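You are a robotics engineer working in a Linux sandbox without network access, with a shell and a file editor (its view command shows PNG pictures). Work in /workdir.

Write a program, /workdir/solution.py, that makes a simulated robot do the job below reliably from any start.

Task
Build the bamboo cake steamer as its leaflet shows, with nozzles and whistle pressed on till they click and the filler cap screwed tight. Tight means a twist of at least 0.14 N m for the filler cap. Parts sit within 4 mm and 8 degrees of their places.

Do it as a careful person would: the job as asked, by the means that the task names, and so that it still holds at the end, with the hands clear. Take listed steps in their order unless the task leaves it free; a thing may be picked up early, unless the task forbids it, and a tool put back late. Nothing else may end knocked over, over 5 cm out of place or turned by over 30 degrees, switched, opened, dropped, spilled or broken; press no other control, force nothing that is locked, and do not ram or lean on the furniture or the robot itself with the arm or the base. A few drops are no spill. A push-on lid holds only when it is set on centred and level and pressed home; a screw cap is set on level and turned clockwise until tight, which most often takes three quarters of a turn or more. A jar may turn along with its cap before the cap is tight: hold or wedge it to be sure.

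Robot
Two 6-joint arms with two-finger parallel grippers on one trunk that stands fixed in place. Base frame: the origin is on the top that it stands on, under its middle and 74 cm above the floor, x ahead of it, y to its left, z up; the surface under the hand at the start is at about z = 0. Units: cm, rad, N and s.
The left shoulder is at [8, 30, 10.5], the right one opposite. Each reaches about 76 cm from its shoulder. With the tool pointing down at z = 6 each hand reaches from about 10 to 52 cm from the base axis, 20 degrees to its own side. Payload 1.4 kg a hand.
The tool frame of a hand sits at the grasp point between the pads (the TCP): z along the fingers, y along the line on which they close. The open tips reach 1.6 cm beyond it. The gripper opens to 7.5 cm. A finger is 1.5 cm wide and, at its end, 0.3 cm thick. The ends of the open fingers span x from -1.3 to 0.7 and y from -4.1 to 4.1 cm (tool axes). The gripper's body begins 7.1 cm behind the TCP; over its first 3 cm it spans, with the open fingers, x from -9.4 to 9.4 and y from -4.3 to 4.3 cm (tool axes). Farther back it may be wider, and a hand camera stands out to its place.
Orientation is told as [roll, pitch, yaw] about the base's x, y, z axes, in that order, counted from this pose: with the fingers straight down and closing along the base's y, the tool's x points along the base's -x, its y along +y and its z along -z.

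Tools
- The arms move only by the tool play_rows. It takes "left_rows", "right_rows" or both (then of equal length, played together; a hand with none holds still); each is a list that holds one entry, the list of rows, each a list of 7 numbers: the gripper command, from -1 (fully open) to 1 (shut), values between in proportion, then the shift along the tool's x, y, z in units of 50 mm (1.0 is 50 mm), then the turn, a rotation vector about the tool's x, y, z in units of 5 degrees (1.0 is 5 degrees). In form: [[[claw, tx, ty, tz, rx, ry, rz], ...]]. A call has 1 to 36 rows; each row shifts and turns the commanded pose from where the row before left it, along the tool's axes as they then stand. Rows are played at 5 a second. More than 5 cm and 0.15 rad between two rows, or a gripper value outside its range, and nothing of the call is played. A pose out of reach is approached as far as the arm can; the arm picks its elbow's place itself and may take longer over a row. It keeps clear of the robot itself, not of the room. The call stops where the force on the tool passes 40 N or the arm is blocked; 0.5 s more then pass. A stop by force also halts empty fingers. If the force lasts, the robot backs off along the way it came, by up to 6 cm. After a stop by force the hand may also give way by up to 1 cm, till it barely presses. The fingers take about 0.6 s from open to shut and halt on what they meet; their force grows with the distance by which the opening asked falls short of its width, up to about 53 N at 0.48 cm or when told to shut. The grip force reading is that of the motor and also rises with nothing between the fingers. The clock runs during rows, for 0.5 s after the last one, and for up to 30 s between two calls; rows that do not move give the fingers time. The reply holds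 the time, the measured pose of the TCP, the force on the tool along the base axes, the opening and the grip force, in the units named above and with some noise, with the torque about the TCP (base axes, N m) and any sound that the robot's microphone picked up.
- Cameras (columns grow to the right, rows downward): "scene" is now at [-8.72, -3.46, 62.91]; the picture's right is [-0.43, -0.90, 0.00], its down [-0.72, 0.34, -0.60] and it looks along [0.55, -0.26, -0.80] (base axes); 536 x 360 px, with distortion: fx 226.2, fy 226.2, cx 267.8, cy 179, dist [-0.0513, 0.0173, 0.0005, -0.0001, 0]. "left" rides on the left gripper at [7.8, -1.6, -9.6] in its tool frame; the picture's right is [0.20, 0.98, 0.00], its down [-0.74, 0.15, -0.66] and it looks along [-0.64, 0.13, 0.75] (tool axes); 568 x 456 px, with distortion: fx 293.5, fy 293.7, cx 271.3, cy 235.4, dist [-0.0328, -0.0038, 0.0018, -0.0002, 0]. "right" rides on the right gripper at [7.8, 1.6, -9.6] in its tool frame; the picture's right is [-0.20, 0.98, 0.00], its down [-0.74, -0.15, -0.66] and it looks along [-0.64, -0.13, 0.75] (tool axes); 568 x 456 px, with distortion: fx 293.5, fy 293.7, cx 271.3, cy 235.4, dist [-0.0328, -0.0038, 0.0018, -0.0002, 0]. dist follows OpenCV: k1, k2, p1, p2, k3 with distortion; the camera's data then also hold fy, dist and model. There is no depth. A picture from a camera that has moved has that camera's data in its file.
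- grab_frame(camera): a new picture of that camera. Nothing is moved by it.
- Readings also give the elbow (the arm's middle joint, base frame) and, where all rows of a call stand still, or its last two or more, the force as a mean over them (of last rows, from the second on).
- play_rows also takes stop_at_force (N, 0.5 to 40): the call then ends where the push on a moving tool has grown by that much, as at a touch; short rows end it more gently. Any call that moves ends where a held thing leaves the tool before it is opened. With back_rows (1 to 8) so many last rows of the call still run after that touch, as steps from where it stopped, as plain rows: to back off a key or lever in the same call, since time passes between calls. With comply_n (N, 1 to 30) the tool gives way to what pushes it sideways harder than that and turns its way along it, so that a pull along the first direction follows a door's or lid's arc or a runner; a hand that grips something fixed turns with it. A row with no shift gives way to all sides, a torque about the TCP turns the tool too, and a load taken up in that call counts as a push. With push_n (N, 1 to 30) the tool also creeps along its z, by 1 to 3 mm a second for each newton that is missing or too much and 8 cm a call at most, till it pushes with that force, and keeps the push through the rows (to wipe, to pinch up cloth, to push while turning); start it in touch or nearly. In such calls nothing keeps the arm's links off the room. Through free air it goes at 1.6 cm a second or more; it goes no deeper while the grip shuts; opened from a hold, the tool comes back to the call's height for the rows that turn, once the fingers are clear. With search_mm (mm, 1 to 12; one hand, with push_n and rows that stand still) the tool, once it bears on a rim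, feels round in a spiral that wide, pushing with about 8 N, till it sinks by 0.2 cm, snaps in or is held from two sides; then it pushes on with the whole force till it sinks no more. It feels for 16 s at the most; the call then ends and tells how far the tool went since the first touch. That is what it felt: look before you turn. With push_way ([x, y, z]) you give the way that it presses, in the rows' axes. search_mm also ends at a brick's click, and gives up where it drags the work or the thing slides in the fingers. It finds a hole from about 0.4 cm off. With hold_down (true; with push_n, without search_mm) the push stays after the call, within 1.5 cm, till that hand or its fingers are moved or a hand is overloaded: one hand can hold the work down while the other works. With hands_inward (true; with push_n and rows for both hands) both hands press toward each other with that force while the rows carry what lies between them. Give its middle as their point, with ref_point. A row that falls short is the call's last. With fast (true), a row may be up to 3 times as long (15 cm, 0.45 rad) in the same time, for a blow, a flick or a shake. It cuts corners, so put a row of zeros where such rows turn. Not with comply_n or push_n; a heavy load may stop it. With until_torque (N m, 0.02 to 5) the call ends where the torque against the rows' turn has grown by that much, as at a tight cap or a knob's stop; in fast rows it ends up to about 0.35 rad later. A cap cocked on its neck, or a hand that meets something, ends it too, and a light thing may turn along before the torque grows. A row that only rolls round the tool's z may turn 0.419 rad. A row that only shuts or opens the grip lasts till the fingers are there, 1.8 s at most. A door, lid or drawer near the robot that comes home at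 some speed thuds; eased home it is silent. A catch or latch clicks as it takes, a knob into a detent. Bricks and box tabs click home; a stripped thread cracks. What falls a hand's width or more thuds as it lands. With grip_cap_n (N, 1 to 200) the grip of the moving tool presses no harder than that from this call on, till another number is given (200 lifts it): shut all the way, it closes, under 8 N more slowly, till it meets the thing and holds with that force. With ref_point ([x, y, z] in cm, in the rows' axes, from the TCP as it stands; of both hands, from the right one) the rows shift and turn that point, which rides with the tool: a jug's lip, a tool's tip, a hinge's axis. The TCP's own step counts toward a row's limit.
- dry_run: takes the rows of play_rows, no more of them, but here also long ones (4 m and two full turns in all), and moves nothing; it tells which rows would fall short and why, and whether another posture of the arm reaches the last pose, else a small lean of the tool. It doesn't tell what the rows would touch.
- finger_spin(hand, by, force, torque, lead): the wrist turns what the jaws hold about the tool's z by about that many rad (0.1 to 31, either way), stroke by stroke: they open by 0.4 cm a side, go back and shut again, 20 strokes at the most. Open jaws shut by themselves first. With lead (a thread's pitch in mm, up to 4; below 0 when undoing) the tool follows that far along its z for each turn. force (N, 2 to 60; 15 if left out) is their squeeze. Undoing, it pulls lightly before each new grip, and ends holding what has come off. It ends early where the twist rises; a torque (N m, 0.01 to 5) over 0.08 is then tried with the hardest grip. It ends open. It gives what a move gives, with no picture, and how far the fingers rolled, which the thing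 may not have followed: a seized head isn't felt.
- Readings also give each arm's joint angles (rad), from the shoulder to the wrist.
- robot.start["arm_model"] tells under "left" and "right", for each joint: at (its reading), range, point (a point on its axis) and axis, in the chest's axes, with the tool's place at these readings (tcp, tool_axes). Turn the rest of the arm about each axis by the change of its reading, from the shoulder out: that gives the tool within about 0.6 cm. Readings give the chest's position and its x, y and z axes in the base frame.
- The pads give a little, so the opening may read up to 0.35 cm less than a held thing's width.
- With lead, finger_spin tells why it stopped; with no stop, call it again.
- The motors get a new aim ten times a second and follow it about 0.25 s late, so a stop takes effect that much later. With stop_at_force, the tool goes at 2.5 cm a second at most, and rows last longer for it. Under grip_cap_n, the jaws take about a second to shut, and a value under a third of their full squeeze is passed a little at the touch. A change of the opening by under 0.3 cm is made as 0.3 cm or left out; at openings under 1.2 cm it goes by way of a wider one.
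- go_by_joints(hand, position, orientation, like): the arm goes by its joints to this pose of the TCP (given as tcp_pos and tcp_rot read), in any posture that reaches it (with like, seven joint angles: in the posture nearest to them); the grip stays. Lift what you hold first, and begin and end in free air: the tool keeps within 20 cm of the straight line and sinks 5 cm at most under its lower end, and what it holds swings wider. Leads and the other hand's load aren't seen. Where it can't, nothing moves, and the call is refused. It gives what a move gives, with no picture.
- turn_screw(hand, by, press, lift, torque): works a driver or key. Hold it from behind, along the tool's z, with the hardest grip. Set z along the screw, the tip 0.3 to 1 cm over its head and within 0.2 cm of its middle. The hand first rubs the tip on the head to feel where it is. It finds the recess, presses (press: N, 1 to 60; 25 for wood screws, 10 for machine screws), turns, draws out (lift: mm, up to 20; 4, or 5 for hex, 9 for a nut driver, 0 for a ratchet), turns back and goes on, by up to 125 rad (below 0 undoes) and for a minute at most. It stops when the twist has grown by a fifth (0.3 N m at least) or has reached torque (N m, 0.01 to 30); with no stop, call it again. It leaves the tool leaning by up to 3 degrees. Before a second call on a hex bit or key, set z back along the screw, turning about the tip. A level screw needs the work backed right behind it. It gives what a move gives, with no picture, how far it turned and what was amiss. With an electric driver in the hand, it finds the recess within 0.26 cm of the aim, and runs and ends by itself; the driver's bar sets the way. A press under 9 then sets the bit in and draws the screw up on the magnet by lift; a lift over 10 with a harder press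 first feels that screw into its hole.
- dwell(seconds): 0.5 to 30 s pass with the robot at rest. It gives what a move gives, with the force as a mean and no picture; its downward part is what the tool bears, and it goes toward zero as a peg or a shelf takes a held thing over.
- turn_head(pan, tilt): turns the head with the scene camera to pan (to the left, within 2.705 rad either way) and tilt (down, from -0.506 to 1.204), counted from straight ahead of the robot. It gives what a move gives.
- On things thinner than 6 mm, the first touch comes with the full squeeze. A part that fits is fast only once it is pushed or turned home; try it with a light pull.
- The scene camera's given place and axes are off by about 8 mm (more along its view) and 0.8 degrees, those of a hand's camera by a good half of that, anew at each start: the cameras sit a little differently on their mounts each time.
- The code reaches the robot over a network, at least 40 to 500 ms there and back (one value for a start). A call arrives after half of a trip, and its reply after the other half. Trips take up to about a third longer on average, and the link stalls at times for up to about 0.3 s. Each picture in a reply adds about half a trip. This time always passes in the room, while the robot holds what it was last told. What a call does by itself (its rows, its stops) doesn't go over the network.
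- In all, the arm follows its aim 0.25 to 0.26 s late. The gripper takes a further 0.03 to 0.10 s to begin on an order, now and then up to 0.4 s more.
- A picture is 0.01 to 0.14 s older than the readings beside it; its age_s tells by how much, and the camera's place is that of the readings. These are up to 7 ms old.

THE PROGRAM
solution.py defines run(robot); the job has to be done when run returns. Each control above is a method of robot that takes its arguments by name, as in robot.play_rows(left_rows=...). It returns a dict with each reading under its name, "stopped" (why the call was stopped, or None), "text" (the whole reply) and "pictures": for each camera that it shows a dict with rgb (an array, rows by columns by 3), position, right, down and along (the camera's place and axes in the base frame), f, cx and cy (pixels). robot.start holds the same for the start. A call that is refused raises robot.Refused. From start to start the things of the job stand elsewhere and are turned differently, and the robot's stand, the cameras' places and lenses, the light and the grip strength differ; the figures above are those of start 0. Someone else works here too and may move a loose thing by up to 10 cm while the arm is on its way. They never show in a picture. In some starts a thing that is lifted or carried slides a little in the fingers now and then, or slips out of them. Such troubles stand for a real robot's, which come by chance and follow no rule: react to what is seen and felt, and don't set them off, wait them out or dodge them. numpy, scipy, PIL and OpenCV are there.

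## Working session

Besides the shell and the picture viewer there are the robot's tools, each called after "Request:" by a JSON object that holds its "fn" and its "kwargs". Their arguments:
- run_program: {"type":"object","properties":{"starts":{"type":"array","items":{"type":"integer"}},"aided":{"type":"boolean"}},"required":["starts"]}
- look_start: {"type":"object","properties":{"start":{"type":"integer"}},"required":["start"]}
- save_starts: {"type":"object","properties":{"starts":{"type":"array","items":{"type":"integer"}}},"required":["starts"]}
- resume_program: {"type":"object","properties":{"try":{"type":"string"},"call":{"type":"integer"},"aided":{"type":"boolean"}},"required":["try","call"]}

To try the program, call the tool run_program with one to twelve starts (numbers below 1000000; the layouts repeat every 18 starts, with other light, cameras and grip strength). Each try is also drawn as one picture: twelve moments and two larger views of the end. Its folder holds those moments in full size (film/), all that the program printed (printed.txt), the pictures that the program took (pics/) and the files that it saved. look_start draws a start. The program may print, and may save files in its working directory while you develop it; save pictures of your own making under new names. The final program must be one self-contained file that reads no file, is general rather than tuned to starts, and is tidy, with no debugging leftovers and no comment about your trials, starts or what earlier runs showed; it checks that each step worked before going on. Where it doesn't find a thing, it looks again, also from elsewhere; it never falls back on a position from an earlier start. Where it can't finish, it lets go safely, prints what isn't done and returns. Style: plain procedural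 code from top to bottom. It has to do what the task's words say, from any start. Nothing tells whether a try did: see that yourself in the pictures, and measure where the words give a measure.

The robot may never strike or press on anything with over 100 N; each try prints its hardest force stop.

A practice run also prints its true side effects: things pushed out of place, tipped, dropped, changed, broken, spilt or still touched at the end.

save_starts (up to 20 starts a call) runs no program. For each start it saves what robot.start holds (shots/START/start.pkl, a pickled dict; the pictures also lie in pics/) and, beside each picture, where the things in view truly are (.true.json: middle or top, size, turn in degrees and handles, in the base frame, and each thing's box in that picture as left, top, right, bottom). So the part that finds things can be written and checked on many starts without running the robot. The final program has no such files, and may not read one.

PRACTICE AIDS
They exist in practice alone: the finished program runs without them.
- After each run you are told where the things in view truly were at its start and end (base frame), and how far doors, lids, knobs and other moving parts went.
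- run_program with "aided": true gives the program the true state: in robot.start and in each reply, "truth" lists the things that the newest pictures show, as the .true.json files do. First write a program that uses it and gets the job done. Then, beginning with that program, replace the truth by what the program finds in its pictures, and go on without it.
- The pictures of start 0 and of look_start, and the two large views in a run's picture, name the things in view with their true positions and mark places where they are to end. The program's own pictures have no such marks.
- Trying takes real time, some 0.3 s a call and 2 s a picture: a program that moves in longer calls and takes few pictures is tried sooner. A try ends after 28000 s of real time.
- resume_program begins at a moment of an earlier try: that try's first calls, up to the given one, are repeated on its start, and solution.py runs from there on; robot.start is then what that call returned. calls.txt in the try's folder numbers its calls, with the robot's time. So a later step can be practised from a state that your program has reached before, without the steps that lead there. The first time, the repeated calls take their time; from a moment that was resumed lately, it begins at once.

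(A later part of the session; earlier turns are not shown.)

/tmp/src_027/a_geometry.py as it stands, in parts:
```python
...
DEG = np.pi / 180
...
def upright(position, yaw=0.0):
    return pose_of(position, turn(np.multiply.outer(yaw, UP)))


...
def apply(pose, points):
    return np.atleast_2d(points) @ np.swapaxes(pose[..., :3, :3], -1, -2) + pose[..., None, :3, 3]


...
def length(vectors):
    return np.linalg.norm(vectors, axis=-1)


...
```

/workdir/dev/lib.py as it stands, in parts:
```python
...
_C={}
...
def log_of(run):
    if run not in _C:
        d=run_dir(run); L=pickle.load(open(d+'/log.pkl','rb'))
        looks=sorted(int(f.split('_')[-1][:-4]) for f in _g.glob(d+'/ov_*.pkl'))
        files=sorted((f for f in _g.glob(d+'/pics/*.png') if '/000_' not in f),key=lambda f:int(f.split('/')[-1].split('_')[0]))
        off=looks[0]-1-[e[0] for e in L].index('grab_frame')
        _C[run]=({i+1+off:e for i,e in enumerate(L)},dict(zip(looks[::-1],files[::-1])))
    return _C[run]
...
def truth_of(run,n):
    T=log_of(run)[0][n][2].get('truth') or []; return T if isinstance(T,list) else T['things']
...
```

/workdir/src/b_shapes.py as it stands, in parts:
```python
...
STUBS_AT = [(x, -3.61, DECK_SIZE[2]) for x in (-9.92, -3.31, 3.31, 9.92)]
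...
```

Request:
{"fn": "run_program", "kwargs": {"starts": [109,111,112,113,114,115,116,117,118,121,122,124], "aided": true}}

```text
start 109: the program ran to its end; ended at 1021 s after 573 calls; force stops 0; side effects: none; picture: runs/029_start109/film.png
truly, at the start (base frame, cm): steamer boiler middle [35.5, 18.1, 4.0], turned -89.0 degrees; steam deck middle [26.0, 49.0, 2.6], turned -88.0 degrees; sieve cup middle [32.3, -4.2, 2.0], turned -90.0 degrees; bamboo tube middle [40.7, 60.2, 3.5], turned -88.0 degrees; tube stopper middle [40.3, -4.2, 2.0], turned -90.0 degrees; sieve cup middle [16.4, -0.4, 1.6], turned -56.0 degrees; bamboo tube middle [40.9, 53.0, 3.5], turned -88.0 degrees; tube stopper middle [40.3, -11.4, 2.0], turned -90.0 degrees; sieve cup middle [25.2, -13.5, 2.0], turned 1.0 degrees; bamboo tube middle [41.1, 45.8, 3.5], turned -88.0 degrees; tube stopper middle [40.3, -18.6, 2.0], turned -90.0 degrees; sieve cup middle [32.3, -25.8, 2.0], turned -90.0 degrees; bamboo tube middle [47.7, 18.4, 3.1], turned 177.0 degrees; tube stopper middle [40.3, -25.8, 2.0], turned -90.0 degrees; push rod middle [48.1, -23.0, 4.5], turned -90.0 degrees; steam nozzle middle [31.8, -14.5, 2.0], turned 20.0 degrees
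truly, at the end (base frame, cm): steamer boiler middle [35.5, 18.1, 4.0], turned -89.0 degrees; steam deck middle [35.5, 18.2, 9.4], turned -89.0 degrees; sieve cup middle [31.9, 14.8, 11.5], turned -106.0 degrees; bamboo tube middle [31.8, 14.9, 15.0], turned -176.0 degrees; tube stopper middle [31.8, 14.9, 18.9], turned -88.0 degrees; sieve cup middle [31.9, 21.5, 11.5], turned 3.0 degrees; bamboo tube middle [32.0, 21.3, 15.0], turned -146.0 degrees; tube stopper middle [31.7, 28.1, 18.9], turned -48.0 degrees; sieve cup middle [31.8, 28.1, 11.5], turned 115.0 degrees; bamboo tube middle [31.7, 28.2, 15.0], turned -125.0 degrees; tube stopper middle [32.1, 21.3, 18.9], turned -48.0 degrees; sieve cup middle [31.9, 8.3, 11.5], turned -36.0 degrees; bamboo tube middle [31.9, 8.4, 15.0], turned 118.0 degrees; tube stopper middle [32.0, 8.4, 18.9], turned -39.0 degrees; push rod middle [40.3, 13.2, 12.4], turned 27.0 degrees; steam nozzle middle [31.8, 21.5, 9.9], turned 61.0 degrees
The steamer is built.

start 111: the program ran to its end; ended at 829 s after 463 calls; force stops 0; side effects: none; picture: runs/029_start111/film.png
truly, at the start (base frame, cm): steamer boiler middle [31.7, 12.3, 4.0], turned 92.0 degrees; steam deck middle [24.5, 44.4, 2.6], turned -94.0 degrees; sieve cup middle [32.3, -9.2, 2.0], turned -90.0 degrees; bamboo tube middle [40.3, 54.1, 3.5], turned -94.0 degrees; tube stopper middle [40.3, -9.2, 2.0], turned -90.0 degrees; sieve cup middle [32.3, -16.4, 2.0], turned -90.0 degrees; bamboo tube middle [39.7, 46.9, 3.5], turned -94.0 degrees; tube stopper middle [40.3, -16.4, 2.0], turned -90.0 degrees; sieve cup middle [32.3, -23.6, 2.0], turned -90.0 degrees; bamboo tube middle [39.2, 39.7, 3.5], turned -94.0 degrees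; tube stopper middle [40.3, -23.6, 2.0], turned -90.0 degrees; sieve cup middle [32.3, -30.8, 2.0], turned -90.0 degrees; bamboo tube middle [45.1, 10.2, 3.1], turned -165.0 degrees; tube stopper middle [40.3, -30.8, 2.0], turned -90.0 degrees; push rod middle [48.1, -28.0, 4.5], turned -90.0 degrees; steam nozzle middle [18.9, -6.1, 1.6], turned 72.0 degrees
truly, at the end (base frame, cm): steamer boiler middle [31.7, 12.3, 4.0], turned 92.0 degrees; steam deck middle [31.7, 12.3, 9.4], turned -89.0 degrees; sieve cup middle [28.1, 15.5, 11.5], turned -98.0 degrees; bamboo tube middle [28.3, 2.4, 15.0], turned 180.0 degrees; tube stopper middle [28.2, 15.6, 18.9], turned -99.0 degrees; sieve cup middle [27.9, 22.2, 11.5], turned -51.0 degrees; bamboo tube middle [27.9, 22.1, 15.0], turned -145.0 degrees; tube stopper middle [28.0, 22.2, 18.9], turned -55.0 degrees; sieve cup middle [28.4, 2.3, 11.5], turned -83.0 degrees; bamboo tube middle [28.2, 15.5, 15.0], turned -149.0 degrees; tube stopper middle [28.4, 2.4, 18.9], turned -49.0 degrees; sieve cup middle [28.2, 8.9, 11.5], turned -61.0 degrees; bamboo tube middle [28.2, 8.8, 15.0], turned -114.0 degrees; tube stopper middle [28.2, 8.9, 18.9], turned -32.0 degrees; push rod middle [36.7, 7.4, 12.4], turned -42.0 degrees; steam nozzle middle [27.9, 22.1, 9.9], turned 124.0 degrees
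Setback: things have changed round the nozzle
The steamer is built.

start 112: the program ran to its end; ended at 1020 s after 529 calls; force stops 0; side effects: none; picture: runs/029_start112/film.png
truly, at the start (base frame, cm): steamer boiler middle [32.1, 6.0, 4.0], turned 149.0 degrees; steam deck middle [22.1, 42.8, 2.6], turned -92.0 degrees; sieve cup middle [27.3, -14.2, 2.0], turned -90.0 degrees; bamboo tube middle [37.4, 53.2, 3.5], turned -92.0 degrees; tube stopper middle [35.3, -14.2, 2.0], turned -90.0 degrees; sieve cup middle [9.8, -15.1, 1.6], turned -8.0 degrees; bamboo tube middle [37.2, 46.0, 3.5], turned -92.0 degrees; tube stopper middle [35.3, -21.4, 2.0], turned -90.0 degrees; sieve cup middle [27.6, -27.2, 2.0], turned 82.0 degrees; bamboo tube middle [37.0, 38.8, 3.5], turned -92.0 degrees; tube stopper middle [35.3, -28.6, 2.0], turned -90.0 degrees; sieve cup middle [27.3, -35.8, 2.0], turned -90.0 degrees; bamboo tube middle [40.8, 33.2, 3.5], turned -82.0 degrees; tube stopper middle [35.3, -35.8, 2.0], turned -90.0 degrees; push rod middle [43.1, -33.0, 4.5], turned -90.0 degrees; steam nozzle middle [24.1, -20.8, 2.0], turned 29.0 degrees
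truly, at the end (base frame, cm): steamer boiler middle [32.1, 6.0, 4.0], turned 149.0 degrees; steam deck middle [32.0, 6.0, 9.4], turned 149.0 degrees; sieve cup middle [36.7, 7.4, 11.5], turned -80.0 degrees; bamboo tube middle [25.3, 14.2, 15.0], turned -173.0 degrees; tube stopper middle [25.4, 14.1, 18.9], turned -80.0 degrees; sieve cup middle [31.1, 10.9, 11.5], turned 45.0 degrees; bamboo tube middle [36.8, 7.5, 15.0], turned -164.0 degrees; tube stopper middle [42.5, 3.9, 18.9], turned -71.0 degrees; sieve cup middle [25.4, 14.2, 11.5], turned 167.0 degrees; bamboo tube middle [42.4, 4.0, 15.0], turned -148.0 degrees; tube stopper middle [31.1, 10.9, 18.9], turned -30.0 degrees; sieve cup middle [42.3, 4.0, 11.5], turned 27.0 degrees; bamboo tube middle [31.1, 11.0, 15.0], turned -116.0 degrees; tube stopper middle [36.9, 7.5, 18.9], turned -30.0 degrees; push rod middle [25.3, 4.6, 12.4], turned -27.0 degrees; filler cap middle [37.2, -1.8, 9.5], turned 108.0 degrees
Setback: the fingers did not get round the nozzle
Setback: the fingers did not get round the nozzle
Setback: there is no clear way for the arm
Setback: there is no clear way for the arm
Setback: the fingers did not get round the cup
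The steamer is built.

start 113: the program ran to its end; ended at 980 s after 516 calls; force stops 0; side effects: none; picture: runs/029_start113/film.png
truly, at the start (base frame, cm): steamer boiler middle [33.9, 15.9, 4.0], turned -92.0 degrees; steam deck middle [26.6, 48.8, 2.6], turned -83.0 degrees; sieve cup middle [11.9, -7.2, 1.6], turned -101.0 degrees; bamboo tube middle [40.1, 61.5, 3.5], turned -83.0 degrees; tube stopper middle [40.3, -4.2, 2.0], turned -90.0 degrees; sieve cup middle [31.0, -15.7, 2.0], turned 103.0 degrees; bamboo tube middle [41.0, 54.3, 3.5], turned -83.0 degrees; tube stopper middle [40.3, -11.4, 2.0], turned -90.0 degrees; sieve cup middle [17.6, -18.5, 1.6], turned 110.0 degrees; bamboo tube middle [41.9, 47.2, 3.5], turned -83.0 degrees; tube stopper middle [40.3, -18.6, 2.0], turned -90.0 degrees; sieve cup middle [32.3, -25.8, 2.0], turned -90.0 degrees; bamboo tube middle [50.6, 16.0, 3.1], turned 108.0 degrees; tube stopper middle [40.3, -25.8, 2.0], turned -90.0 degrees; push rod middle [48.1, -23.0, 4.5], turned -90.0 degrees; steam nozzle middle [31.9, -8.3, 2.0], turned -79.0 degrees
truly, at the end (base frame, cm): steamer boiler middle [33.9, 15.9, 4.0], turned -92.0 degrees; steam deck middle [33.9, 16.0, 9.4], turned 87.0 degrees; sieve cup middle [37.7, 19.1, 11.5], turned -44.0 degrees; bamboo tube middle [37.4, 12.6, 15.0], turned -155.0 degrees; tube stopper middle [38.1, 25.7, 18.9], turned -74.0 degrees; sieve cup middle [38.0, 25.7, 11.5], turned 119.0 degrees; bamboo tube middle [37.7, 19.1, 15.0], turned -135.0 degrees; tube stopper middle [37.4, 12.6, 18.9], turned -74.0 degrees; sieve cup middle [37.4, 12.5, 11.5], turned 177.0 degrees; bamboo tube middle [37.0, 5.9, 15.0], turned -157.0 degrees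; tube stopper middle [37.8, 19.2, 18.9], turned -60.0 degrees; sieve cup middle [37.0, 5.9, 11.5], turned -53.0 degrees; bamboo tube middle [37.9, 25.8, 15.0], turned 169.0 degrees; tube stopper middle [37.1, 6.0, 18.9], turned -52.0 degrees; push rod middle [29.4, 21.2, 12.4], turned -1.0 degrees; steam nozzle middle [38.0, 25.7, 9.9], turned -40.0 degrees
The steamer is built.

start 114: the program ran to its end; ended at 814 s after 459 calls; force stops 0; side effects: none; picture: runs/029_start114/film.png
truly, at the start (base frame, cm): steamer boiler middle [27.4, 11.1, 4.0], turned 152.0 degrees; steam deck middle [24.3, 46.9, 2.6], turned -92.0 degrees; sieve cup middle [32.4, -12.6, 2.0], turned 136.0 degrees; bamboo tube middle [39.7, 57.1, 3.5], turned -92.0 degrees; tube stopper middle [40.3, -9.2, 2.0], turned -90.0 degrees; sieve cup middle [10.1, -13.9, 1.6], turned -10.0 degrees; bamboo tube middle [39.5, 49.9, 3.5], turned -92.0 degrees; tube stopper middle [40.3, -16.4, 2.0], turned -90.0 degrees; sieve cup middle [17.4, -12.9, 1.6], turned -168.0 degrees; bamboo tube middle [39.2, 42.7, 3.5], turned -92.0 degrees; tube stopper middle [40.3, -23.6, 2.0], turned -90.0 degrees; sieve cup middle [32.3, -30.8, 2.0], turned -90.0 degrees; bamboo tube middle [48.0, 24.5, 3.1], turned -38.0 degrees; tube stopper middle [40.3, -30.8, 2.0], turned -90.0 degrees; push rod middle [48.1, -28.0, 4.5], turned -90.0 degrees; steam nozzle middle [30.7, -22.2, 2.0], turned 92.0 degrees
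truly, at the end (base frame, cm): steamer boiler middle [27.4, 11.1, 4.0], turned 152.0 degrees; steam deck middle [27.4, 11.0, 9.4], turned -28.0 degrees; sieve cup middle [34.5, 3.2, 11.5], turned 154.0 degrees; bamboo tube middle [28.5, 6.3, 15.0], turned 176.0 degrees; tube stopper middle [34.4, 3.1, 18.9], turned -105.0 degrees; sieve cup middle [28.6, 6.3, 11.5], turned 44.0 degrees; bamboo tube middle [17.0, 12.6, 15.0], turned -180.0 degrees; tube stopper middle [22.7, 9.5, 18.9], turned -37.0 degrees; sieve cup middle [22.9, 9.4, 11.5], turned -131.0 degrees; bamboo tube middle [34.4, 3.2, 15.0], turned -158.0 degrees; tube stopper middle [17.0, 12.6, 18.9], turned -27.0 degrees; sieve cup middle [17.0, 12.5, 11.5], turned -20.0 degrees; bamboo tube middle [22.8, 9.5, 15.0], turned -83.0 degrees; tube stopper middle [28.5, 6.4, 18.9], turned -27.0 degrees; push rod middle [34.1, 12.8, 12.4], turned -33.0 degrees; steam nozzle middle [22.8, 9.4, 9.9], turned 131.0 degrees
Setback: things have changed round the cup
The steamer is built.

start 115: the program ran to its end; ended at 993 s after 486 calls; force stops 0; side effects: none; picture: runs/029_start115/film.png
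truly, at the start (base frame, cm): steamer boiler middle [29.8, -24.2, 4.0], turned -9.0 degrees; steam deck middle [26.7, 5.2, 2.6], turned -83.0 degrees; sieve cup middle [28.4, -46.9, 2.0], turned 95.0 degrees; bamboo tube middle [40.2, 17.8, 3.5], turned -83.0 degrees; tube stopper middle [40.3, -49.2, 2.0], turned -90.0 degrees; sieve cup middle [9.1, -47.7, 1.6], turned -161.0 degrees; bamboo tube middle [41.1, 10.6, 3.5], turned -83.0 degrees; tube stopper middle [40.3, -56.4, 2.0], turned -90.0 degrees; sieve cup middle [16.8, -68.7, 1.6], turned -169.0 degrees; bamboo tube middle [42.0, 3.5, 3.5], turned -83.0 degrees; tube stopper middle [40.3, -63.6, 2.0], turned -90.0 degrees; sieve cup middle [32.3, -70.8, 2.0], turned -90.0 degrees; bamboo tube middle [39.5, -4.1, 3.5], turned 123.0 degrees; tube stopper middle [40.3, -70.8, 2.0], turned -90.0 degrees; push rod middle [48.1, -68.0, 4.5], turned -90.0 degrees; steam nozzle middle [21.8, -50.4, 2.0], turned -30.0 degrees
truly, at the end (base frame, cm): steamer boiler middle [29.8, -24.2, 4.0], turned -9.0 degrees; steam deck middle [29.8, -24.2, 9.4], turned 170.0 degrees; sieve cup middle [20.8, -18.9, 11.5], turned 160.0 degrees; bamboo tube middle [20.8, -18.9, 15.0], turned -97.0 degrees; tube stopper middle [40.3, -22.4, 18.9], turned -45.0 degrees; sieve cup middle [27.2, -20.1, 11.5], turned -51.0 degrees; bamboo tube middle [40.2, -22.5, 15.0], turned -147.0 degrees; tube stopper middle [33.7, -21.2, 18.9], turned -30.0 degrees; sieve cup middle [40.2, -22.4, 11.5], turned -89.0 degrees; bamboo tube middle [27.3, -20.0, 15.0], turned -142.0 degrees; tube stopper middle [27.2, -20.1, 18.9], turned -28.0 degrees; sieve cup middle [33.8, -21.2, 11.5], turned -11.0 degrees; bamboo tube middle [33.7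, -21.2, 15.0], turned 56.0 degrees; tube stopper middle [20.7, -18.9, 18.9], turned 1.0 degrees; push rod middle [24.1, -28.0, 12.4], turned -59.0 degrees; steam nozzle middle [40.2, -22.3, 9.9], turned 30.0 degrees
Setback: things have changed round the tube
The steamer is built.

start 116: the program ran to its end; ended at 1024 s after 541 calls; force stops 0; side effects: none; picture: runs/029_start116/film.png
truly, at the start (base frame, cm): steamer boiler middle [31.9, -20.3, 4.0], turned -173.0 degrees; steam deck middle [29.1, 14.5, 2.6], turned -84.0 degrees; sieve cup middle [28.1, -39.3, 2.0], turned -122.0 degrees; bamboo tube middle [43.0, 26.7, 3.5], turned -84.0 degrees; tube stopper middle [40.3, -39.2, 2.0], turned -90.0 degrees; sieve cup middle [32.3, -46.4, 2.0], turned -90.0 degrees; bamboo tube middle [43.7, 19.5, 3.5], turned -84.0 degrees; tube stopper middle [40.3, -46.4, 2.0], turned -90.0 degrees; sieve cup middle [25.5, -55.2, 2.0], turned -1.0 degrees; bamboo tube middle [44.4, 12.4, 3.5], turned -84.0 degrees; tube stopper middle [40.3, -53.6, 2.0], turned -90.0 degrees; sieve cup middle [32.3, -60.8, 2.0], turned -90.0 degrees; bamboo tube middle [45.1, 5.2, 3.5], turned -84.0 degrees; tube stopper middle [40.3, -60.8, 2.0], turned -90.0 degrees; push rod middle [48.1, -58.0, 4.5], turned -90.0 degrees; steam nozzle middle [31.3, -51.6, 2.0], turned -98.0 degrees
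truly, at the end (base frame, cm): steamer boiler middle [31.9, -20.3, 4.0], turned -173.0 degrees; steam deck middle [31.9, -20.3, 9.4], turned -174.0 degrees; sieve cup middle [21.8, -17.8, 11.5], turned -69.0 degrees; bamboo tube middle [28.3, -17.0, 15.0], turned -161.0 degrees; tube stopper middle [28.4, -17.0, 18.9], turned -52.0 degrees; sieve cup middle [34.9, -16.4, 11.5], turned -36.0 degrees; bamboo tube middle [21.9, -17.7, 15.0], turned -170.0 degrees; tube stopper middle [22.0, -17.6, 18.9], turned -20.0 degrees; sieve cup middle [28.3, -17.1, 11.5], turned 67.0 degrees; bamboo tube middle [34.9, -16.3, 15.0], turned -113.0 degrees; tube stopper middle [41.5, -15.6, 18.9], turned -22.0 degrees; sieve cup middle [41.4, -15.7, 11.5], turned -11.0 degrees; bamboo tube middle [41.4, -15.6, 15.0], turned -104.0 degrees; tube stopper middle [35.0, -16.3, 18.9], turned -22.0 degrees; push rod middle [27.5, -25.6, 12.4], turned -42.0 degrees; steam nozzle middle [41.4, -15.6, 9.9], turned 2.0 degrees
Setback: things have changed round the cup
The steamer is built.

start 117: the program ran to its end; ended at 926 s after 501 calls; force stops 0; side effects: none; picture: runs/029_start117/film.png
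truly, at the start (base frame, cm): steamer boiler middle [22.3, 2.5, 4.0], turned 31.0 degrees; steam deck middle [24.8, 35.8, 2.6], turned -94.0 degrees; sieve cup middle [12.5, -17.0, 1.6], turned -39.0 degrees; bamboo tube middle [40.6, 45.5, 3.5], turned -94.0 degrees; tube stopper middle [35.3, -19.2, 2.0], turned -90.0 degrees; sieve cup middle [27.3, -26.4, 2.0], turned -90.0 degrees; bamboo tube middle [40.0, 38.3, 3.5], turned -94.0 degrees; tube stopper middle [35.3, -26.4, 2.0], turned -90.0 degrees; sieve cup middle [27.3, -33.6, 2.0], turned -90.0 degrees; bamboo tube middle [39.5, 31.1, 3.5], turned -94.0 degrees; tube stopper middle [35.3, -33.6, 2.0], turned -90.0 degrees; sieve cup middle [27.3, -40.8, 2.0], turned -90.0 degrees; bamboo tube middle [44.5, 13.1, 3.1], turned -125.0 degrees; tube stopper middle [35.3, -40.8, 2.0], turned -90.0 degrees; push rod middle [43.1, -38.0, 4.5], turned -90.0 degrees; steam nozzle middle [24.6, -19.5, 2.0], turned -110.0 degrees
truly, at the end (base frame, cm): steamer boiler middle [22.3, 2.5, 4.0], turned 31.0 degrees; steam deck middle [22.3, 2.6, 9.4], turned -149.0 degrees; sieve cup middle [17.6, 3.9, 11.5], turned -30.0 degrees; bamboo tube middle [23.2, 7.5, 15.0], turned -173.0 degrees; tube stopper middle [23.3, 7.4, 18.9], turned -49.0 degrees; sieve cup middle [23.2, 7.4, 11.5], turned -67.0 degrees; bamboo tube middle [28.9, 10.9, 15.0], turned -149.0 degrees; tube stopper middle [12.0, 0.6, 18.9], turned -17.0 degrees; sieve cup middle [28.9, 10.8, 11.5], turned 0.0 degrees; bamboo tube middle [17.5, 3.9, 15.0], turned -165.0 degrees; tube stopper middle [17.6, 3.9, 18.9], turned -11.0 degrees; sieve cup middle [11.9, 0.6, 11.5], turned 29.0 degrees; bamboo tube middle [11.9, 0.5, 15.0], turned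 -175.0 degrees; tube stopper middle [29.0, 11.0, 18.9], turned -11.0 degrees; push rod middle [20.5, -4.1, 12.4], turned -17.0 degrees; steam nozzle middle [11.9, 0.5, 9.9], turned -2.0 degrees
Setback: the fingers did not get round the cup
Setback: there is no clear way for the arm
Setback: the fingers did not get round the cup
The steamer is built.

start 118: the program ran to its end; ended at 993 s after 550 calls; force stops 0; side effects: none; picture: runs/029_start118/film.png
truly, at the start (base frame, cm): steamer boiler middle [34.8, 10.6, 4.0], turned 162.0 degrees; steam deck middle [27.9, 45.6, 2.6], turned -96.0 degrees; sieve cup middle [30.9, -8.2, 2.0], turned -70.0 degrees; bamboo tube middle [43.8, 54.9, 3.5], turned -96.0 degrees; tube stopper middle [40.3, -9.2, 2.0], turned -90.0 degrees; sieve cup middle [32.2, -22.2, 2.0], turned -73.0 degrees; bamboo tube middle [43.1, 47.7, 3.5], turned -96.0 degrees; tube stopper middle [40.3, -16.4, 2.0], turned -90.0 degrees; sieve cup middle [10.2, -7.5, 1.6], turned 141.0 degrees; bamboo tube middle [42.4, 40.6, 3.5], turned -96.0 degrees; tube stopper middle [40.3, -23.6, 2.0], turned -90.0 degrees; sieve cup middle [32.3, -30.8, 2.0], turned -90.0 degrees; bamboo tube middle [38.5, 27.1, 3.1], turned -2.0 degrees; tube stopper middle [40.3, -30.8, 2.0], turned -90.0 degrees; push rod middle [48.1, -28.0, 4.5], turned -90.0 degrees; steam nozzle middle [23.1, -12.2, 2.0], turned -42.0 degrees
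truly, at the end (base frame, cm): steamer boiler middle [34.8, 10.6, 4.0], turned 162.0 degrees; steam deck middle [34.8, 10.7, 9.4], turned 162.0 degrees; sieve cup middle [45.4, 11.0, 11.5], turned -37.0 degrees; bamboo tube middle [32.7, 15.1, 15.0], turned -154.0 degrees; tube stopper middle [32.8, 15.1, 18.9], turned -67.0 degrees; sieve cup middle [39.1, 13.0, 11.5], turned -33.0 degrees; bamboo tube middle [26.7, 17.3, 15.0], turned -148.0 degrees; tube stopper middle [45.6, 10.9, 18.9], turned -68.0 degrees; sieve cup middle [26.6, 17.2, 11.5], turned -168.0 degrees; bamboo tube middle [45.5, 11.0, 15.0], turned -135.0 degrees; tube stopper middle [26.7, 17.2, 18.9], turned 14.0 degrees; sieve cup middle [32.8, 15.1, 11.5], turned -42.0 degrees; bamboo tube middle [39.2, 13.1, 15.0], turned -30.0 degrees; tube stopper middle [39.2, 13.0, 18.9], turned 22.0 degrees; push rod middle [28.6, 7.7, 12.4], turned -29.0 degrees; steam nozzle middle [39.1, 13.0, 9.9], turned 0.0 degrees
Setback: the deck has slipped out of the fingers
The steamer is built.

start 121: the program ran to its end; ended at 821 s after 470 calls; force stops 0; side effects: none; picture: runs/029_start121/film.png
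truly, at the start (base frame, cm): steamer boiler middle [28.6, 12.1, 4.0], turned 4.0 degrees; steam deck middle [28.0, 44.7, 2.6], turned -98.0 degrees; sieve cup middle [32.3, -9.2, 2.0], turned -90.0 degrees; bamboo tube middle [44.4, 53.3, 3.5], turned -98.0 degrees; tube stopper middle [40.3, -9.2, 2.0], turned -90.0 degrees; sieve cup middle [25.5, -8.9, 2.0], turned -8.0 degrees; bamboo tube middle [43.4, 46.2, 3.5], turned -98.0 degrees; tube stopper middle [40.3, -16.4, 2.0], turned -90.0 degrees; sieve cup middle [17.7, -20.1, 1.6], turned 0.0 degrees; bamboo tube middle [42.4, 39.0, 3.5], turned -98.0 degrees; tube stopper middle [40.3, -23.6, 2.0], turned -90.0 degrees; sieve cup middle [32.3, -30.8, 2.0], turned -90.0 degrees; bamboo tube middle [48.4, 23.0, 3.1], turned -165.0 degrees; tube stopper middle [40.3, -30.8, 2.0], turned -90.0 degrees; push rod middle [48.1, -28.0, 4.5], turned -90.0 degrees; steam nozzle middle [4.9, -12.0, 1.6], turned -145.0 degrees
truly, at the end (base frame, cm): steamer boiler middle [28.6, 12.1, 4.0], turned 4.0 degrees; steam deck middle [28.6, 12.1, 9.4], turned -176.0 degrees; sieve cup middle [18.4, 15.1, 11.5], turned -58.0 degrees; bamboo tube middle [18.3, 15.1, 15.0], turned -174.0 degrees; tube stopper middle [38.2, 16.4, 18.9], turned -80.0 degrees; sieve cup middle [31.7, 15.9, 11.5], turned -1.0 degrees; bamboo tube middle [25.1, 15.6, 15.0], turned -154.0 degrees; tube stopper middle [31.7, 15.9, 18.9], turned -76.0 degrees; sieve cup middle [38.2, 16.4, 11.5], turned 47.0 degrees; bamboo tube middle [31.7, 15.9, 15.0], turned -139.0 degrees; tube stopper middle [25.1, 15.7, 18.9], turned -33.0 degrees; sieve cup middle [25.1, 15.5, 11.5], turned -33.0 degrees; bamboo tube middle [38.1, 16.4, 15.0], turned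 -179.0 degrees; tube stopper middle [18.4, 15.1, 18.9], turned -19.0 degrees; push rod middle [23.9, 7.0, 12.4], turned -27.0 degrees; steam nozzle middle [31.6, 15.9, 9.9], turned -61.0 degrees
Setback: things have changed round the nozzle
The steamer is built.

start 122: the program ran to its end; ended at 1039 s after 499 calls; force stops 0; side effects: none; picture: runs/029_start122/film.png
truly, at the start (base frame, cm): steamer boiler middle [23.3, 16.9, 4.0], turned 84.0 degrees; steam deck middle [21.4, 51.0, 2.6], turned -84.0 degrees; sieve cup middle [19.2, -17.6, 2.0], turned -155.0 degrees; bamboo tube middle [35.2, 63.3, 3.5], turned -84.0 degrees; tube stopper middle [35.3, -4.2, 2.0], turned -90.0 degrees; sieve cup middle [27.3, -11.4, 2.0], turned -90.0 degrees; tube stopper middle [35.3, -11.4, 2.0], turned -90.0 degrees; sieve cup middle [26.6, -18.0, 2.0], turned 76.0 degrees; bamboo tube middle [36.7, 49.0, 3.5], turned -84.0 degrees; tube stopper middle [35.3, -18.6, 2.0], turned -90.0 degrees; sieve cup middle [27.3, -25.8, 2.0], turned -90.0 degrees; bamboo tube middle [41.7, 20.1, 3.1], turned -91.0 degrees; tube stopper middle [35.3, -25.8, 2.0], turned -90.0 degrees; push rod middle [43.1, -23.0, 4.5], turned -90.0 degrees; steam nozzle middle [25.7, -4.9, 2.0], turned -117.0 degrees; steam nozzle middle [10.0, -8.9, 1.6], turned -137.0 degrees
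truly, at the end (base frame, cm): steamer boiler middle [23.3, 16.9, 4.0], turned 84.0 degrees; steam deck middle [23.3, 17.0, 9.4], turned 83.0 degrees; sieve cup middle [26.5, 13.3, 11.5], turned -132.0 degrees; bamboo tube middle [27.3, 19.6, 15.0], turned -162.0 degrees; tube stopper middle [27.3, 19.7, 18.9], turned -88.0 degrees; sieve cup middle [27.4, 19.8, 11.5], turned -56.0 degrees; bamboo tube middle [28.1, 26.3, 15.0], turned -132.0 degrees; tube stopper middle [26.7, 13.2, 18.9], turned -69.0 degrees; sieve cup middle [28.2, 26.4, 11.5], turned 87.0 degrees; bamboo tube middle [25.8, 6.7, 15.0], turned -163.0 degrees; tube stopper middle [28.2, 26.3, 18.9], turned -36.0 degrees; sieve cup middle [25.8, 6.7, 11.5], turned -29.0 degrees; bamboo tube middle [26.6, 13.3, 15.0], turned -81.0 degrees; tube stopper middle [25.9, 6.7, 18.9], turned -37.0 degrees; push rod middle [19.2, 22.6, 12.4], turned -5.0 degrees; steam nozzle middle [27.3, 19.8, 9.9], turned -89.0 degrees
The steamer is built.

start 124: the program ran to its end; ended at 975 s after 486 calls; force stops 0; side effects: none; picture: runs/029_start124/film.png
truly, at the start (base frame, cm): steamer boiler middle [30.1, 17.3, 4.0], turned -91.0 degrees; steam deck middle [16.4, 52.0, 2.6], turned -90.0 degrees; sieve cup middle [9.7, -1.4, 1.6], turned -84.0 degrees; bamboo tube middle [31.4, 62.8, 3.5], turned -90.0 degrees; tube stopper middle [35.3, -4.2, 2.0], turned -90.0 degrees; sieve cup middle [19.9, -10.6, 2.0], turned -118.0 degrees; bamboo tube middle [31.4, 55.6, 3.5], turned -90.0 degrees; tube stopper middle [35.3, -11.4, 2.0], turned -90.0 degrees; sieve cup middle [23.9, -18.0, 2.0], turned -177.0 degrees; bamboo tube middle [31.4, 48.4, 3.5], turned -90.0 degrees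; tube stopper middle [35.3, -18.6, 2.0], turned -90.0 degrees; sieve cup middle [27.3, -25.8, 2.0], turned -90.0 degrees; bamboo tube middle [44.6, 21.0, 3.1], turned -85.0 degrees; tube stopper middle [35.3, -25.8, 2.0], turned -90.0 degrees; push rod middle [43.1, -23.0, 4.5], turned -90.0 degrees; steam nozzle middle [7.7, -8.3, 1.6], turned -136.0 degrees
truly, at the end (base frame, cm): steamer boiler middle [30.0, 17.3, 4.0], turned -91.0 degrees; steam deck middle [30.0, 17.2, 9.4], turned -92.0 degrees; sieve cup middle [26.2, 13.9, 11.5], turned -165.0 degrees; bamboo tube middle [26.1, 7.4, 15.0], turned 166.0 degrees; tube stopper middle [26.1, 13.8, 18.9], turned -101.0 degrees; sieve cup middle [26.7, 27.2, 11.5], turned -58.0 degrees; bamboo tube middle [26.5, 20.6, 15.0], turned -167.0 degrees; tube stopper middle [26.4, 20.5, 18.9], turned -51.0 degrees; sieve cup middle [26.5, 20.6, 11.5], turned -146.0 degrees; bamboo tube middle [26.1, 13.9, 15.0], turned -172.0 degrees; tube stopper middle [26.8, 27.2, 18.9], turned -41.0 degrees; sieve cup middle [26.1, 7.4, 11.5], turned -27.0 degrees; bamboo tube middle [26.7, 27.2, 15.0], turned -36.0 degrees; tube stopper middle [26.1, 7.5, 18.9], turned -40.0 degrees; push rod middle [34.6, 12.0, 12.4], turned -46.0 degrees; steam nozzle middle [26.5, 20.6, 9.9], turned -66.0 degrees
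The steamer is built.
```

```bash
cd /workdir && rm -rf /tmp/src_029 && cp -r src /tmp/src_029; cat dev/why.sh; for s in 111 114 115 116 121; do echo "--- $s"; grep -B3 "SETBACK" runs/029_start$s/out.txt | grep -v truth | cut -c1-330; done
```

```text
#!/bin/sh
# why.sh run [k-th setback] [lines before] [after]
f=/workdir/runs/$1/out.txt; n=$(grep -v truth $f | grep -n SETBACK | sed -n "${2:-1}p" | cut -d: -f1)
echo "## $1"; grep -v truth $f | sed -n "$((n-${3:-6})),$((n+${4:-0}))p" | sed -E "s/ +/ /g; s/'stops so far': [0-9]+//" | cut -c1-${W:-230}
--- 111
       trail [ 0.08 -0.18  0.04] [ 0.23 -0.05 -0.01] tool (23.23 -30.49 7.62 y-21 l165.0) 
  #197 LOOK right cup16:76/2 cup20:59/4 cup8:69/2 sto18:67/0 sto10:64/0 noz11:10/4 noz11:11/3 +noz11:29(23.90 -23.44 0.40 y-0 l0.0) lost: []
  SETBACK things have changed round the nozzle
--- 114
       trail [-0.06  0.2  -0.  ] [ 0.39  0.48 -0.16] tool (15.53 -13.70 6.93 y35 l160.2) 
  #276 LOOK right cup12:75/2 cup20:-4/25 cup20:8/9 sto10:56/0 sto14:57/0 sto6:62/0 noz15:38/0 +cup20:15(13.35 -8.86 0.00 y-0 l0.0) lost: []
  SETBACK things have changed round the cup
--- 115
       trail [-0.34  0.01 -0.1 ] [-0.12  0.02 -0.04] tool (39.89 2.18 9.88 y41 l160.2) 
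  #332 LOOK right tub5:91/3 tub17:-4/3 tub17:14/11 tub13:85/1 tub9:86/0 +tub17:32(32.29 4.32 0.40 y-0 l0.0) lost: []
  SETBACK things have changed round the tube
--- 116
       trail [-0.14  0.05 -0.17] [ 0.    0.55 -0.15] tool (52.63 -45.40 6.78 y-10 l155.6) 
  #343 LOOK right cup12:1/0 cup12:19/14 ?cup12:-32 lost: ['cup12']
  SETBACK things have changed round the cup
--- 121
       trail [ 0.32 -0.12  0.23] [-0.18 -0.16  0.39] tool (30.67 -12.19 7.79 y-72 l159.8) 
  #188 LOOK left cup12:70/5 cup16:69/6 cup20:76/1 sto18:85/0 sto14:65/0 cup8:56/14 noz15:4/10 noz15:17/12 sto6:60/2 noz19:49/1 +noz15:24(24.13 -14.20 0.40 y0 l0.0) lost: []
  SETBACK things have changed round the nozzle
```

```bash
cd /workdir && for s in 112 117; do echo "--- $s"; grep -v "truth\|trail" runs/029_start$s/out.txt | grep -B9 "SETBACK" | cut -c1-210; done
```

```text
--- 112
 TAKE left noz7 (13.91 -21.06 0.00 y-0 l0.0) grip (14.24 -20.67 3.24 y-130 l145.0)
  #206 t427 play r n20  [39.81, -30.94, 26.41] F [1.1, -0.4, -0.5] M [0.01, 0.0, 0.01] o 7.48 g 0.0  
  #208 t436 play l n36  [24.15, -8.89, 22.09] F [-1.0, 0.8, -0.6] M [0.01, 0.0, 0.04] o 4.19 g 0.1  
  #209 t439 play l n10  [13.89, -21.11, 8.6] F [-0.1, -0.7, 0.1] M [-0.01, -0.02, -0.04] o 4.19 g 0.0  
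  #210 LOOK left cup16:82/8 cup20:72/1 noz7:63/0 lost: []
  #211 t441 play l n5 {'stop_at_force': 8} [13.22, -22.26, 6.39] F [-0.2, -0.1, 0.1] M [0.0, 0.02, -0.04] o 4.19 g 0.0  {'left hand out of reach, approached as far as the arm can': "row 3 (row 3: the arm would 
  #212 t442 play l n3 {'stop_at_force': 8} [13.15, -22.33, 6.29] F [-0.3, 0.7, -0.3] M [0.02, 0.02, 0.01] o 4.19 g 0.1  {'left hand out of reach, approached as far as the arm can': "row 1 (row 1: the arm would 
  #213 t443 play l n3  [13.15, -22.33, 6.28] F [-0.1, -0.1, -0.4] M [0.02, 0.0, 0.04] o 4.19 g 0.0  
  #214 t445 play l n4  [14.48, -21.23, 8.56] F [0.9, -0.8, -0.5] M [0.01, 0.01, 0.0] o 4.19 g 0.0  
  SETBACK the fingers did not get round the nozzle
--
 plan 15.4 (42.19 4.66 8.27 y149 l0.0)
 TAKE left noz7 (13.88 -21.04 0.01 y-0 l0.0) grip (13.88 -20.47 3.20 y-90 l140.0)
  #220 t467 play l n36  [21.32, -12.02, 19.9] F [0.3, 0.9, -1.3] M [0.03, 0.02, -0.01] o 4.19 g 0.0  
  #221 t470 play l n8  [12.82, -20.29, 8.97] F [0.8, 0.7, 0.3] M [0.02, 0.0, -0.01] o 4.19 g 0.1  
  #222 LOOK left cup16:64/5 cup12:69/1 cup20:62/0 noz7:62/0 sto14:56/1 sto18:55/1 rod3:57/1 lost: []
  #223 t472 play l n5 {'stop_at_force': 8} [12.71, -21.22, 7.38] F [-0.1, 1.9, -0.2] M [-0.01, 0.03, 0.0] o 4.19 g 0.0  {'left hand out of reach, approached as far as the arm can': "row 2 (row 2: the arm would 
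  #224 t473 play l n4 {'stop_at_force': 8} [12.71, -21.22, 7.39] F [-0.8, 0.3, 0.1] M [0.01, 0.01, 0.02] o 4.19 g 0.1  {'left hand out of reach, approached as far as the arm can': "row 1 (row 1: the arm would m
  #225 t474 play l n3  [12.71, -21.23, 7.4] F [0.6, 0.6, 0.4] M [0.03, 0.01, 0.01] o 4.19 g 0.1  
  #226 t475 play l n3  [12.8, -20.56, 8.92] F [0.3, 0.0, -0.2] M [-0.04, 0.02, -0.01] o 4.19 g 0.0  
  SETBACK the fingers did not get round the nozzle
--
==== FIT nozzle call 230 cpu 78
 plan 21.5 None
 TAKE right noz7 (13.86 -20.99 0.02 y-0 l0.0) grip (13.62 -20.79 3.36 y-40 l160.0)
  #231 BARRED 19 short: row 18 (row 18: the arm would meet the robot's body; short by 4.3 cm and 0.017 rad; no clear posture reaches the last pose from her
  #232 BARRED 18 short: row 17 (row 17: the arm would meet the robot's body; short by 4.1 cm and 0.017 rad; no clear posture reaches the last pose from her
  #233 BARRED 18 short: row 17 (row 17: the arm would meet the robot's body; short by 4.2 cm and 0.017 rad; no clear posture reaches the last pose from her
  #234 BARRED 20 short: row 19 (row 19: the arm would meet the robot's body; short by 4.2 cm and 0.017 rad; no clear posture reaches the last pose from her
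  #235 BARRED 26 short: row 25 (row 25: the arm would meet the robot's body; short by 4.2 cm and 0.017 rad; no clear posture reaches the last pose from her
  WAY False [0. 0. 0.]
  SETBACK there is no clear way for the arm
--
==== FIT nozzle call 236 cpu 81
 plan 23.5 None
 TAKE right noz7 (13.87 -21.02 0.02 y-0 l0.0) grip (14.04 -21.17 3.39 y140 l165.0)
  #237 BARRED 28 short: row 24, 27 (row 24: the arm would meet the robot's body; short by 0.5 cm and 0.035 rad; no clear posture reaches the last pose from
  #238 BARRED 29 short: row 24, 25, 28 (row 24: the arm would meet the robot's body; short by 0.3 cm and 0.017 rad; no clear posture reaches the last pose 
  #239 BARRED 29 short: row 25, 28 (row 25: the arm would meet the robot's body; short by 0.5 cm and 0.035 rad; no clear posture reaches the last pose from
  #240 BARRED 30 short: row 26, 29 (row 26: the arm would meet the robot's body; short by 0.4 cm and 0.035 rad; no clear posture reaches the last pose from
  #241 BARRED 33 short: row 29, 32 (row 29: the arm would meet the robot's body; short by 0.9 cm and 0.035 rad; no clear posture reaches the last pose from
  WAY False [0. 0. 0.]
  SETBACK there is no clear way for the arm
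--
 TAKE left cup16 (9.63 -14.73 -0.01 y-4 l0.0) grip (9.25 -14.48 3.07 y-34 l150.0)
  #343 t683 play r n18  [39.83, -30.86, 26.51] F [0.0, 0.4, -0.2] M [0.0, 0.03, 0.0] o 7.51 g 0.1  
  #345 t692 play l n36  [28.24, -0.14, 39.76] F [0.1, 0.0, 0.4] M [-0.02, -0.01, 0.01] o 6.51 g 0.0  
  #346 t696 play l n16  [6.21, -14.88, 8.33] F [-0.5, 0.0, 0.6] M [0.01, 0.01, -0.03] o 6.51 g 0.1  
  #347 LOOK left dec1:63/3 cup16:72/5 sto10:46/0 cap2:68/0 lost: []
  #348 t698 play l n5 {'stop_at_force': 8} [6.74, -15.33, 7.16] F [0.4, 0.0, 0.4] M [0.0, 0.02, 0.0] o 6.51 g 0.1  {'left hand out of reach, approached as far as the arm can': "row 2 (row 2: the arm would meet 
  #349 t699 play l n4 {'stop_at_force': 8} [6.74, -15.33, 7.17] F [0.4, 0.2, -0.2] M [-0.01, 0.02, -0.02] o 6.51 g 0.1  {'left hand out of reach, approached as far as the arm can': "row 1 (row 1: the arm would 
  #350 t700 play l n3  [6.74, -15.33, 7.16] F [-0.4, 0.6, 0.1] M [0.01, 0.01, 0.02] o 6.51 g 0.1  
  #351 t702 play l n3  [6.26, -14.9, 8.2] F [0.4, 0.5, 0.6] M [0.02, 0.03, -0.01] o 6.51 g 0.1  
  SETBACK the fingers did not get round the cup
--- 117
 plan 5.5 (17.16 4.25 9.94 y-148 l0.0)
 TAKE right cup12 (12.12 -16.66 0.01 y-6 l0.0) grip (11.90 -16.59 3.18 y-16 l165.0)
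  #310 BARRED 25 short: row 24 (row 24: the arm would meet the robot's body; short by 0.4 cm and 0.0 rad; another posture of the arm reaches the last pose)
  #312 t603 play r n27  [9.76, -15.85, 7.22] F [0.7, 0.3, 0.5] M [0.01, 0.02, 0.01] o 5.99 g 0.0  
  #313 LOOK right cup12:69/1 sto14:58/0 sto6:52/0 sto10:50/0 lost: []
  #314 t606 play r n5 {'stop_at_force': 8} [11.17, -16.35, 4.6] F [-0.5, 0.5, 0.9] M [0.0, -0.03, 0.01] o 5.99 g 0.1  {'right hand out of reach, approached as far as the arm can': "row 4 (row 4: the arm would m
  #315 t607 play r n3 {'stop_at_force': 8} [11.17, -16.36, 4.6] F [-0.5, 0.8, -0.3] M [0.0, 0.03, 0.0] o 5.99 g 0.2  {'right hand out of reach, approached as far as the arm can': "row 1 (row 1: the arm would me
  #316 t608 play r n3  [11.17, -16.36, 4.59] F [0.4, -0.4, 0.9] M [0.01, 0.02, 0.02] o 5.99 g 0.1  
  #317 t609 play r n4  [10.28, -16.2, 5.88] F [0.0, 0.6, -0.4] M [-0.01, 0.03, 0.01] o 5.99 g 0.1  {'right hand out of reach, approached as far as the arm can': "row 2 (row 2: the arm would meet the robot's bod
  SETBACK the fingers did not get round the cup
--
==== FIT cup call 320 cpu 101
 plan 8.2 (17.16 4.27 9.94 y-148 l0.0)
 TAKE right cup12 (12.10 -16.62 0.02 y-5 l0.0) grip (12.35 -16.80 3.17 y145 l160.0)
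  #321 BARRED 29 short: row 28 (row 28: the arm would meet the robot's body; short by 1.7 cm and 0.0 rad; another posture of the arm reaches the last pose)
  #322 BARRED 28 short: row 27 (row 27: the arm would meet the robot's body; short by 1.9 cm and 0.0 rad; another posture of the arm reaches the last pose)
  #323 BARRED 30 short: row 29 (row 29: the arm would meet the robot's body; short by 1.8 cm and 0.0 rad; another posture of the arm reaches the last pose)
  #324 BARRED 32 short: row 31 (row 31: the arm would meet the robot's body; short by 1.9 cm and 0.0 rad; another posture of the arm reaches the last pose)
  #325 BARRED 32 short: row 31 (row 31: the arm would meet the robot's body; short by 2.1 cm and 0.0 rad; another posture of the arm reaches the last pose)
  WAY False [0. 0. 0.]
  SETBACK there is no clear way for the arm
--
 plan 10.1 (17.16 4.27 9.94 y-148 l0.0)
 TAKE left cup12 (12.11 -16.61 0.02 y-6 l0.0) grip (11.64 -16.27 3.01 y-36 l140.0)
  #328 t629 play l n36  [19.34, -2.68, 38.21] F [-0.6, 0.8, 1.1] M [0.05, 0.01, -0.03] o 5.99 g 0.1  
  #329 t633 play l n13  [8.8, -17.04, 9.05] F [0.8, 0.4, -0.4] M [0.02, -0.01, -0.02] o 5.99 g 0.0  
  #330 LOOK left dec1:66/2 cup12:74/7 whi4:55/71 whi4:62/3 rod3:66/36 sto6:43/3 lost: []
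  #331 t635 play l n5 {'stop_at_force': 8} [9.48, -17.55, 7.43] F [-0.8, -0.4, 0.8] M [0.0, 0.04, -0.03] o 5.99 g 0.0  {'left hand out of reach, approached as far as the arm can': "row 2 (row 2: the arm would m
  #332 t636 play l n4 {'stop_at_force': 8} [9.48, -17.55, 7.43] F [0.2, -0.7, 0.5] M [0.0, 0.0, 0.01] o 5.99 g 0.0  {'left hand out of reach, approached as far as the arm can': "row 1 (row 1: the arm would meet
  #333 t637 play l n3  [9.48, -17.54, 7.42] F [-0.5, 0.4, 0.3] M [0.02, 0.01, 0.0] o 5.99 g 0.1  
  #334 t638 play l n3  [9.17, -16.87, 8.36] F [0.1, -0.3, -0.6] M [0.0, -0.02, -0.01] o 5.99 g 0.1  
  SETBACK the fingers did not get round the cup
```

```bash
cd /workdir/dev && cat > /tmp/q.py <<'E'
exec(open('lib.py').read())
L=log_of('029_start112')[0]
for n in (207,211,219,223,344,348): print(n,L[n][0],L[n][2]['text'][:700] if L[n][0]=='dry_run' else [v for k,v in L[n][2].items() if 'reach' in k]); 
print(np.array(L[207][1]['left_rows'][0][-3:]))
L=log_of('029_start117')[0]
for n in (310,311,314,327,331): print(n,L[n][0],L[n][2]['text'][:700] if L[n][0]=='dry_run' else [v for k,v in L[n][2].items() if 'reach' in k]); 
E
python3 /tmp/q.py; cd ..; grep -v "truth\|trail" runs/029_start112/out.txt | grep -A12 "FIT nozzle call 24" | cut -c1-170;  grep -v "truth\|trail" runs/029_start112/out.txt | grep -A3 "FIT cup call 35" | cut -c1-170; grep -v "truth\|trail" runs/029_start117/out.txt | grep -A3 "FIT cup call 33" | cut -c1-170
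```

```text
207 dry_run every row is in reach
211 play_rows ["row 3 (row 3: the arm would meet the robot's body; short by 0.4 cm and 0.0 rad)"]
219 dry_run every row is in reach
223 play_rows ["row 2 (row 2: the arm would meet the robot's body; short by 0.4 cm and 0.0 rad)"]
344 dry_run every row is in reach
348 play_rows ["row 2 (row 2: the arm would meet the robot's body; short by 0.7 cm and 0.0 rad)"]
[[-0.11  0.34 -0.05  0.56  0.1  -0.04  0.14]
 [-0.11  0.   -0.   -0.   -0.   -0.    0.  ]
 [-0.11 -0.28  0.01  0.3   0.02 -0.03 -0.01]]
310 dry_run right hand would fall short: row 24 (row 24: the arm would meet the robot's body; short by 0.4 cm and 0.0 rad; another posture of the arm reaches the last pose)
311 dry_run every row is in reach
314 play_rows ["row 4 (row 4: the arm would meet the robot's body; short by 1.1 cm and 0.0 rad)"]
327 dry_run every row is in reach
331 play_rows ["row 2 (row 2: the arm would meet the robot's body; short by 0.6 cm and 0.0 rad)"]
==== FIT nozzle call 242 cpu 83
 plan 24.4 (42.21 4.66 8.27 y149 l0.0)
 TAKE left noz7 (13.87 -21.03 0.02 y-1 l0.0) grip (14.27 -20.71 3.26 y-141 l145.0)
  #244 t506 play l n36  [25.59, -6.47, 22.85] F [-1.9, 1.9, -1.3] M [0.01, 0.02, 0.02] o 4.19 g 0.0  
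  #245 t509 play l n12  [14.17, -21.68, 9.02] F [0.1, 0.7, -0.6] M [0.04, 0.0, -0.02] o 4.19 g 0.1  
  #246 LOOK left cup16:83/3 noz7:61/0 lost: []
  #247 t512 play l n5 {'stop_at_force': 8} [13.07, -22.96, 5.25] F [-0.2, 1.3, 0.5] M [0.0, 0.03, 0.01] o 4.19 g 0.0  
  #248 t513 play l n3  [13.11, -22.95, 5.23] F [0.0, -0.4, 0.7] M [0.0, 0.0, -0.02] o 1.46 g 60.4  
  #249 t515 play l n4  [13.07, -22.74, 8.54] F [-0.3, 0.0, -0.2] M [0.0, 0.02, -0.02] o 1.46 g 60.4  
 LINE UP
  #251 t522 play l n26  [41.67, 3.53, 15.33] F [-0.5, -1.4, -0.4] M [0.01, 0.0, -0.05] o 1.46 g 60.2  
  #252 LOOK left dec1:76/1 cap2:66/0 noz19:81/0 noz7:63/0 sto6:64/0 lost: []
  #253 t524 play l n2  [41.79, 3.57, 14.24] F [1.7, 0.4, -0.5] M [0.01, 0.02, -0.01] o 1.46 g 60.2  
==== FIT cup call 355 cpu 107
 plan 9.2 (30.87 11.43 9.96 y149 l0.1)
 TAKE left cup16 (9.64 -14.75 -0.01 y-4 l0.0) grip (9.66 -14.44 3.14 y-94 l160.0)
  #357 t725 play l n36  [15.94, -10.02, 18.88] F [0.6, 1.8, -0.8] M [0.0, 0.02, 0.01] o 6.51 g 0.0  
==== FIT cup call 338 cpu 106
 plan 13.2 (17.16 4.27 9.94 y-148 l0.1)
 TAKE right cup12 (12.11 -16.60 0.02 y-6 l0.1) grip (11.91 -16.73 3.19 y34 l165.0)
  #340 t656 play r n17  [10.05, -17.71, 7.39] F [-0.7, -0.1, 0.1] M [-0.02, 0.02, 0.02] o 5.99 g 0.1  
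```

```bash
cd /workdir/dev && cat > t30.py <<'E'
exec(open('lib.py').read())
for d in sorted(glob.glob('/workdir/runs/%s_start*'%sys.argv[1])):
    run=d.split('/')[-1]; L=log_of(run)[0]; n=max(k for k,e in L.items() if e[0]=='grab_frame')
    T=truth_of(run,n); dk=[t for t in T if t['name']=='steam deck'][0]
    stubs=apply(upright(dk['centre'],dk['yaw']*DEG),STUBS_AT)[:,:2]
    out=[]
    for nm in ('sieve cup','bamboo tube','tube stopper'):
        out.append(nm[-4:]+' %.2f t%.0f'%(max(length(stubs-t['centre'][:2]).min() for t in T if t['name']==nm),max(t['tilt'] for t in T if t['name']==nm)))
    print(run[-4:],*out,'rod t',[t['tilt'] for t in T if t['name']=='push rod'])
    _C.clear()
print(dk)
E
python3 t30.py 029
```

```text
t109  cup 0.18 t0 tube 0.24 t0 pper 0.30 t0 rod t [0]
t111  cup 0.14 t0 tube 0.17 t0 pper 0.18 t0 rod t [0]
t112  cup 0.13 t0 tube 0.22 t0 pper 0.23 t0 rod t [0]
t113  cup 0.07 t0 tube 0.15 t0 pper 0.15 t0 rod t [0]
t114  cup 0.12 t0 tube 0.14 t0 pper 0.19 t0 rod t [0]
t115  cup 0.14 t1 tube 0.15 t1 pper 0.11 t1 rod t [0]
t116  cup 0.15 t0 tube 0.25 t0 pper 0.37 t0 rod t [0]
t117  cup 0.09 t0 tube 0.14 t0 pper 0.20 t0 rod t [0]
t118  cup 0.12 t0 tube 0.24 t0 pper 0.30 t0 rod t [0]
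t121  cup 0.10 t0 tube 0.18 t0 pper 0.24 t0 rod t [0]
t122  cup 0.13 t0 tube 0.25 t0 pper 0.23 t0 rod t [0]
t124  cup 0.14 t0 tube 0.21 t0 pper 0.28 t0 rod t [0]
{'name': 'steam deck', 'centre': [30.0, 17.2, 9.4], 'size': [25.4, 15.4, 4.3], 'yaw': -92.0, 'tilt': 0, 'foot_top_z': [7.2, 11.5]}
```

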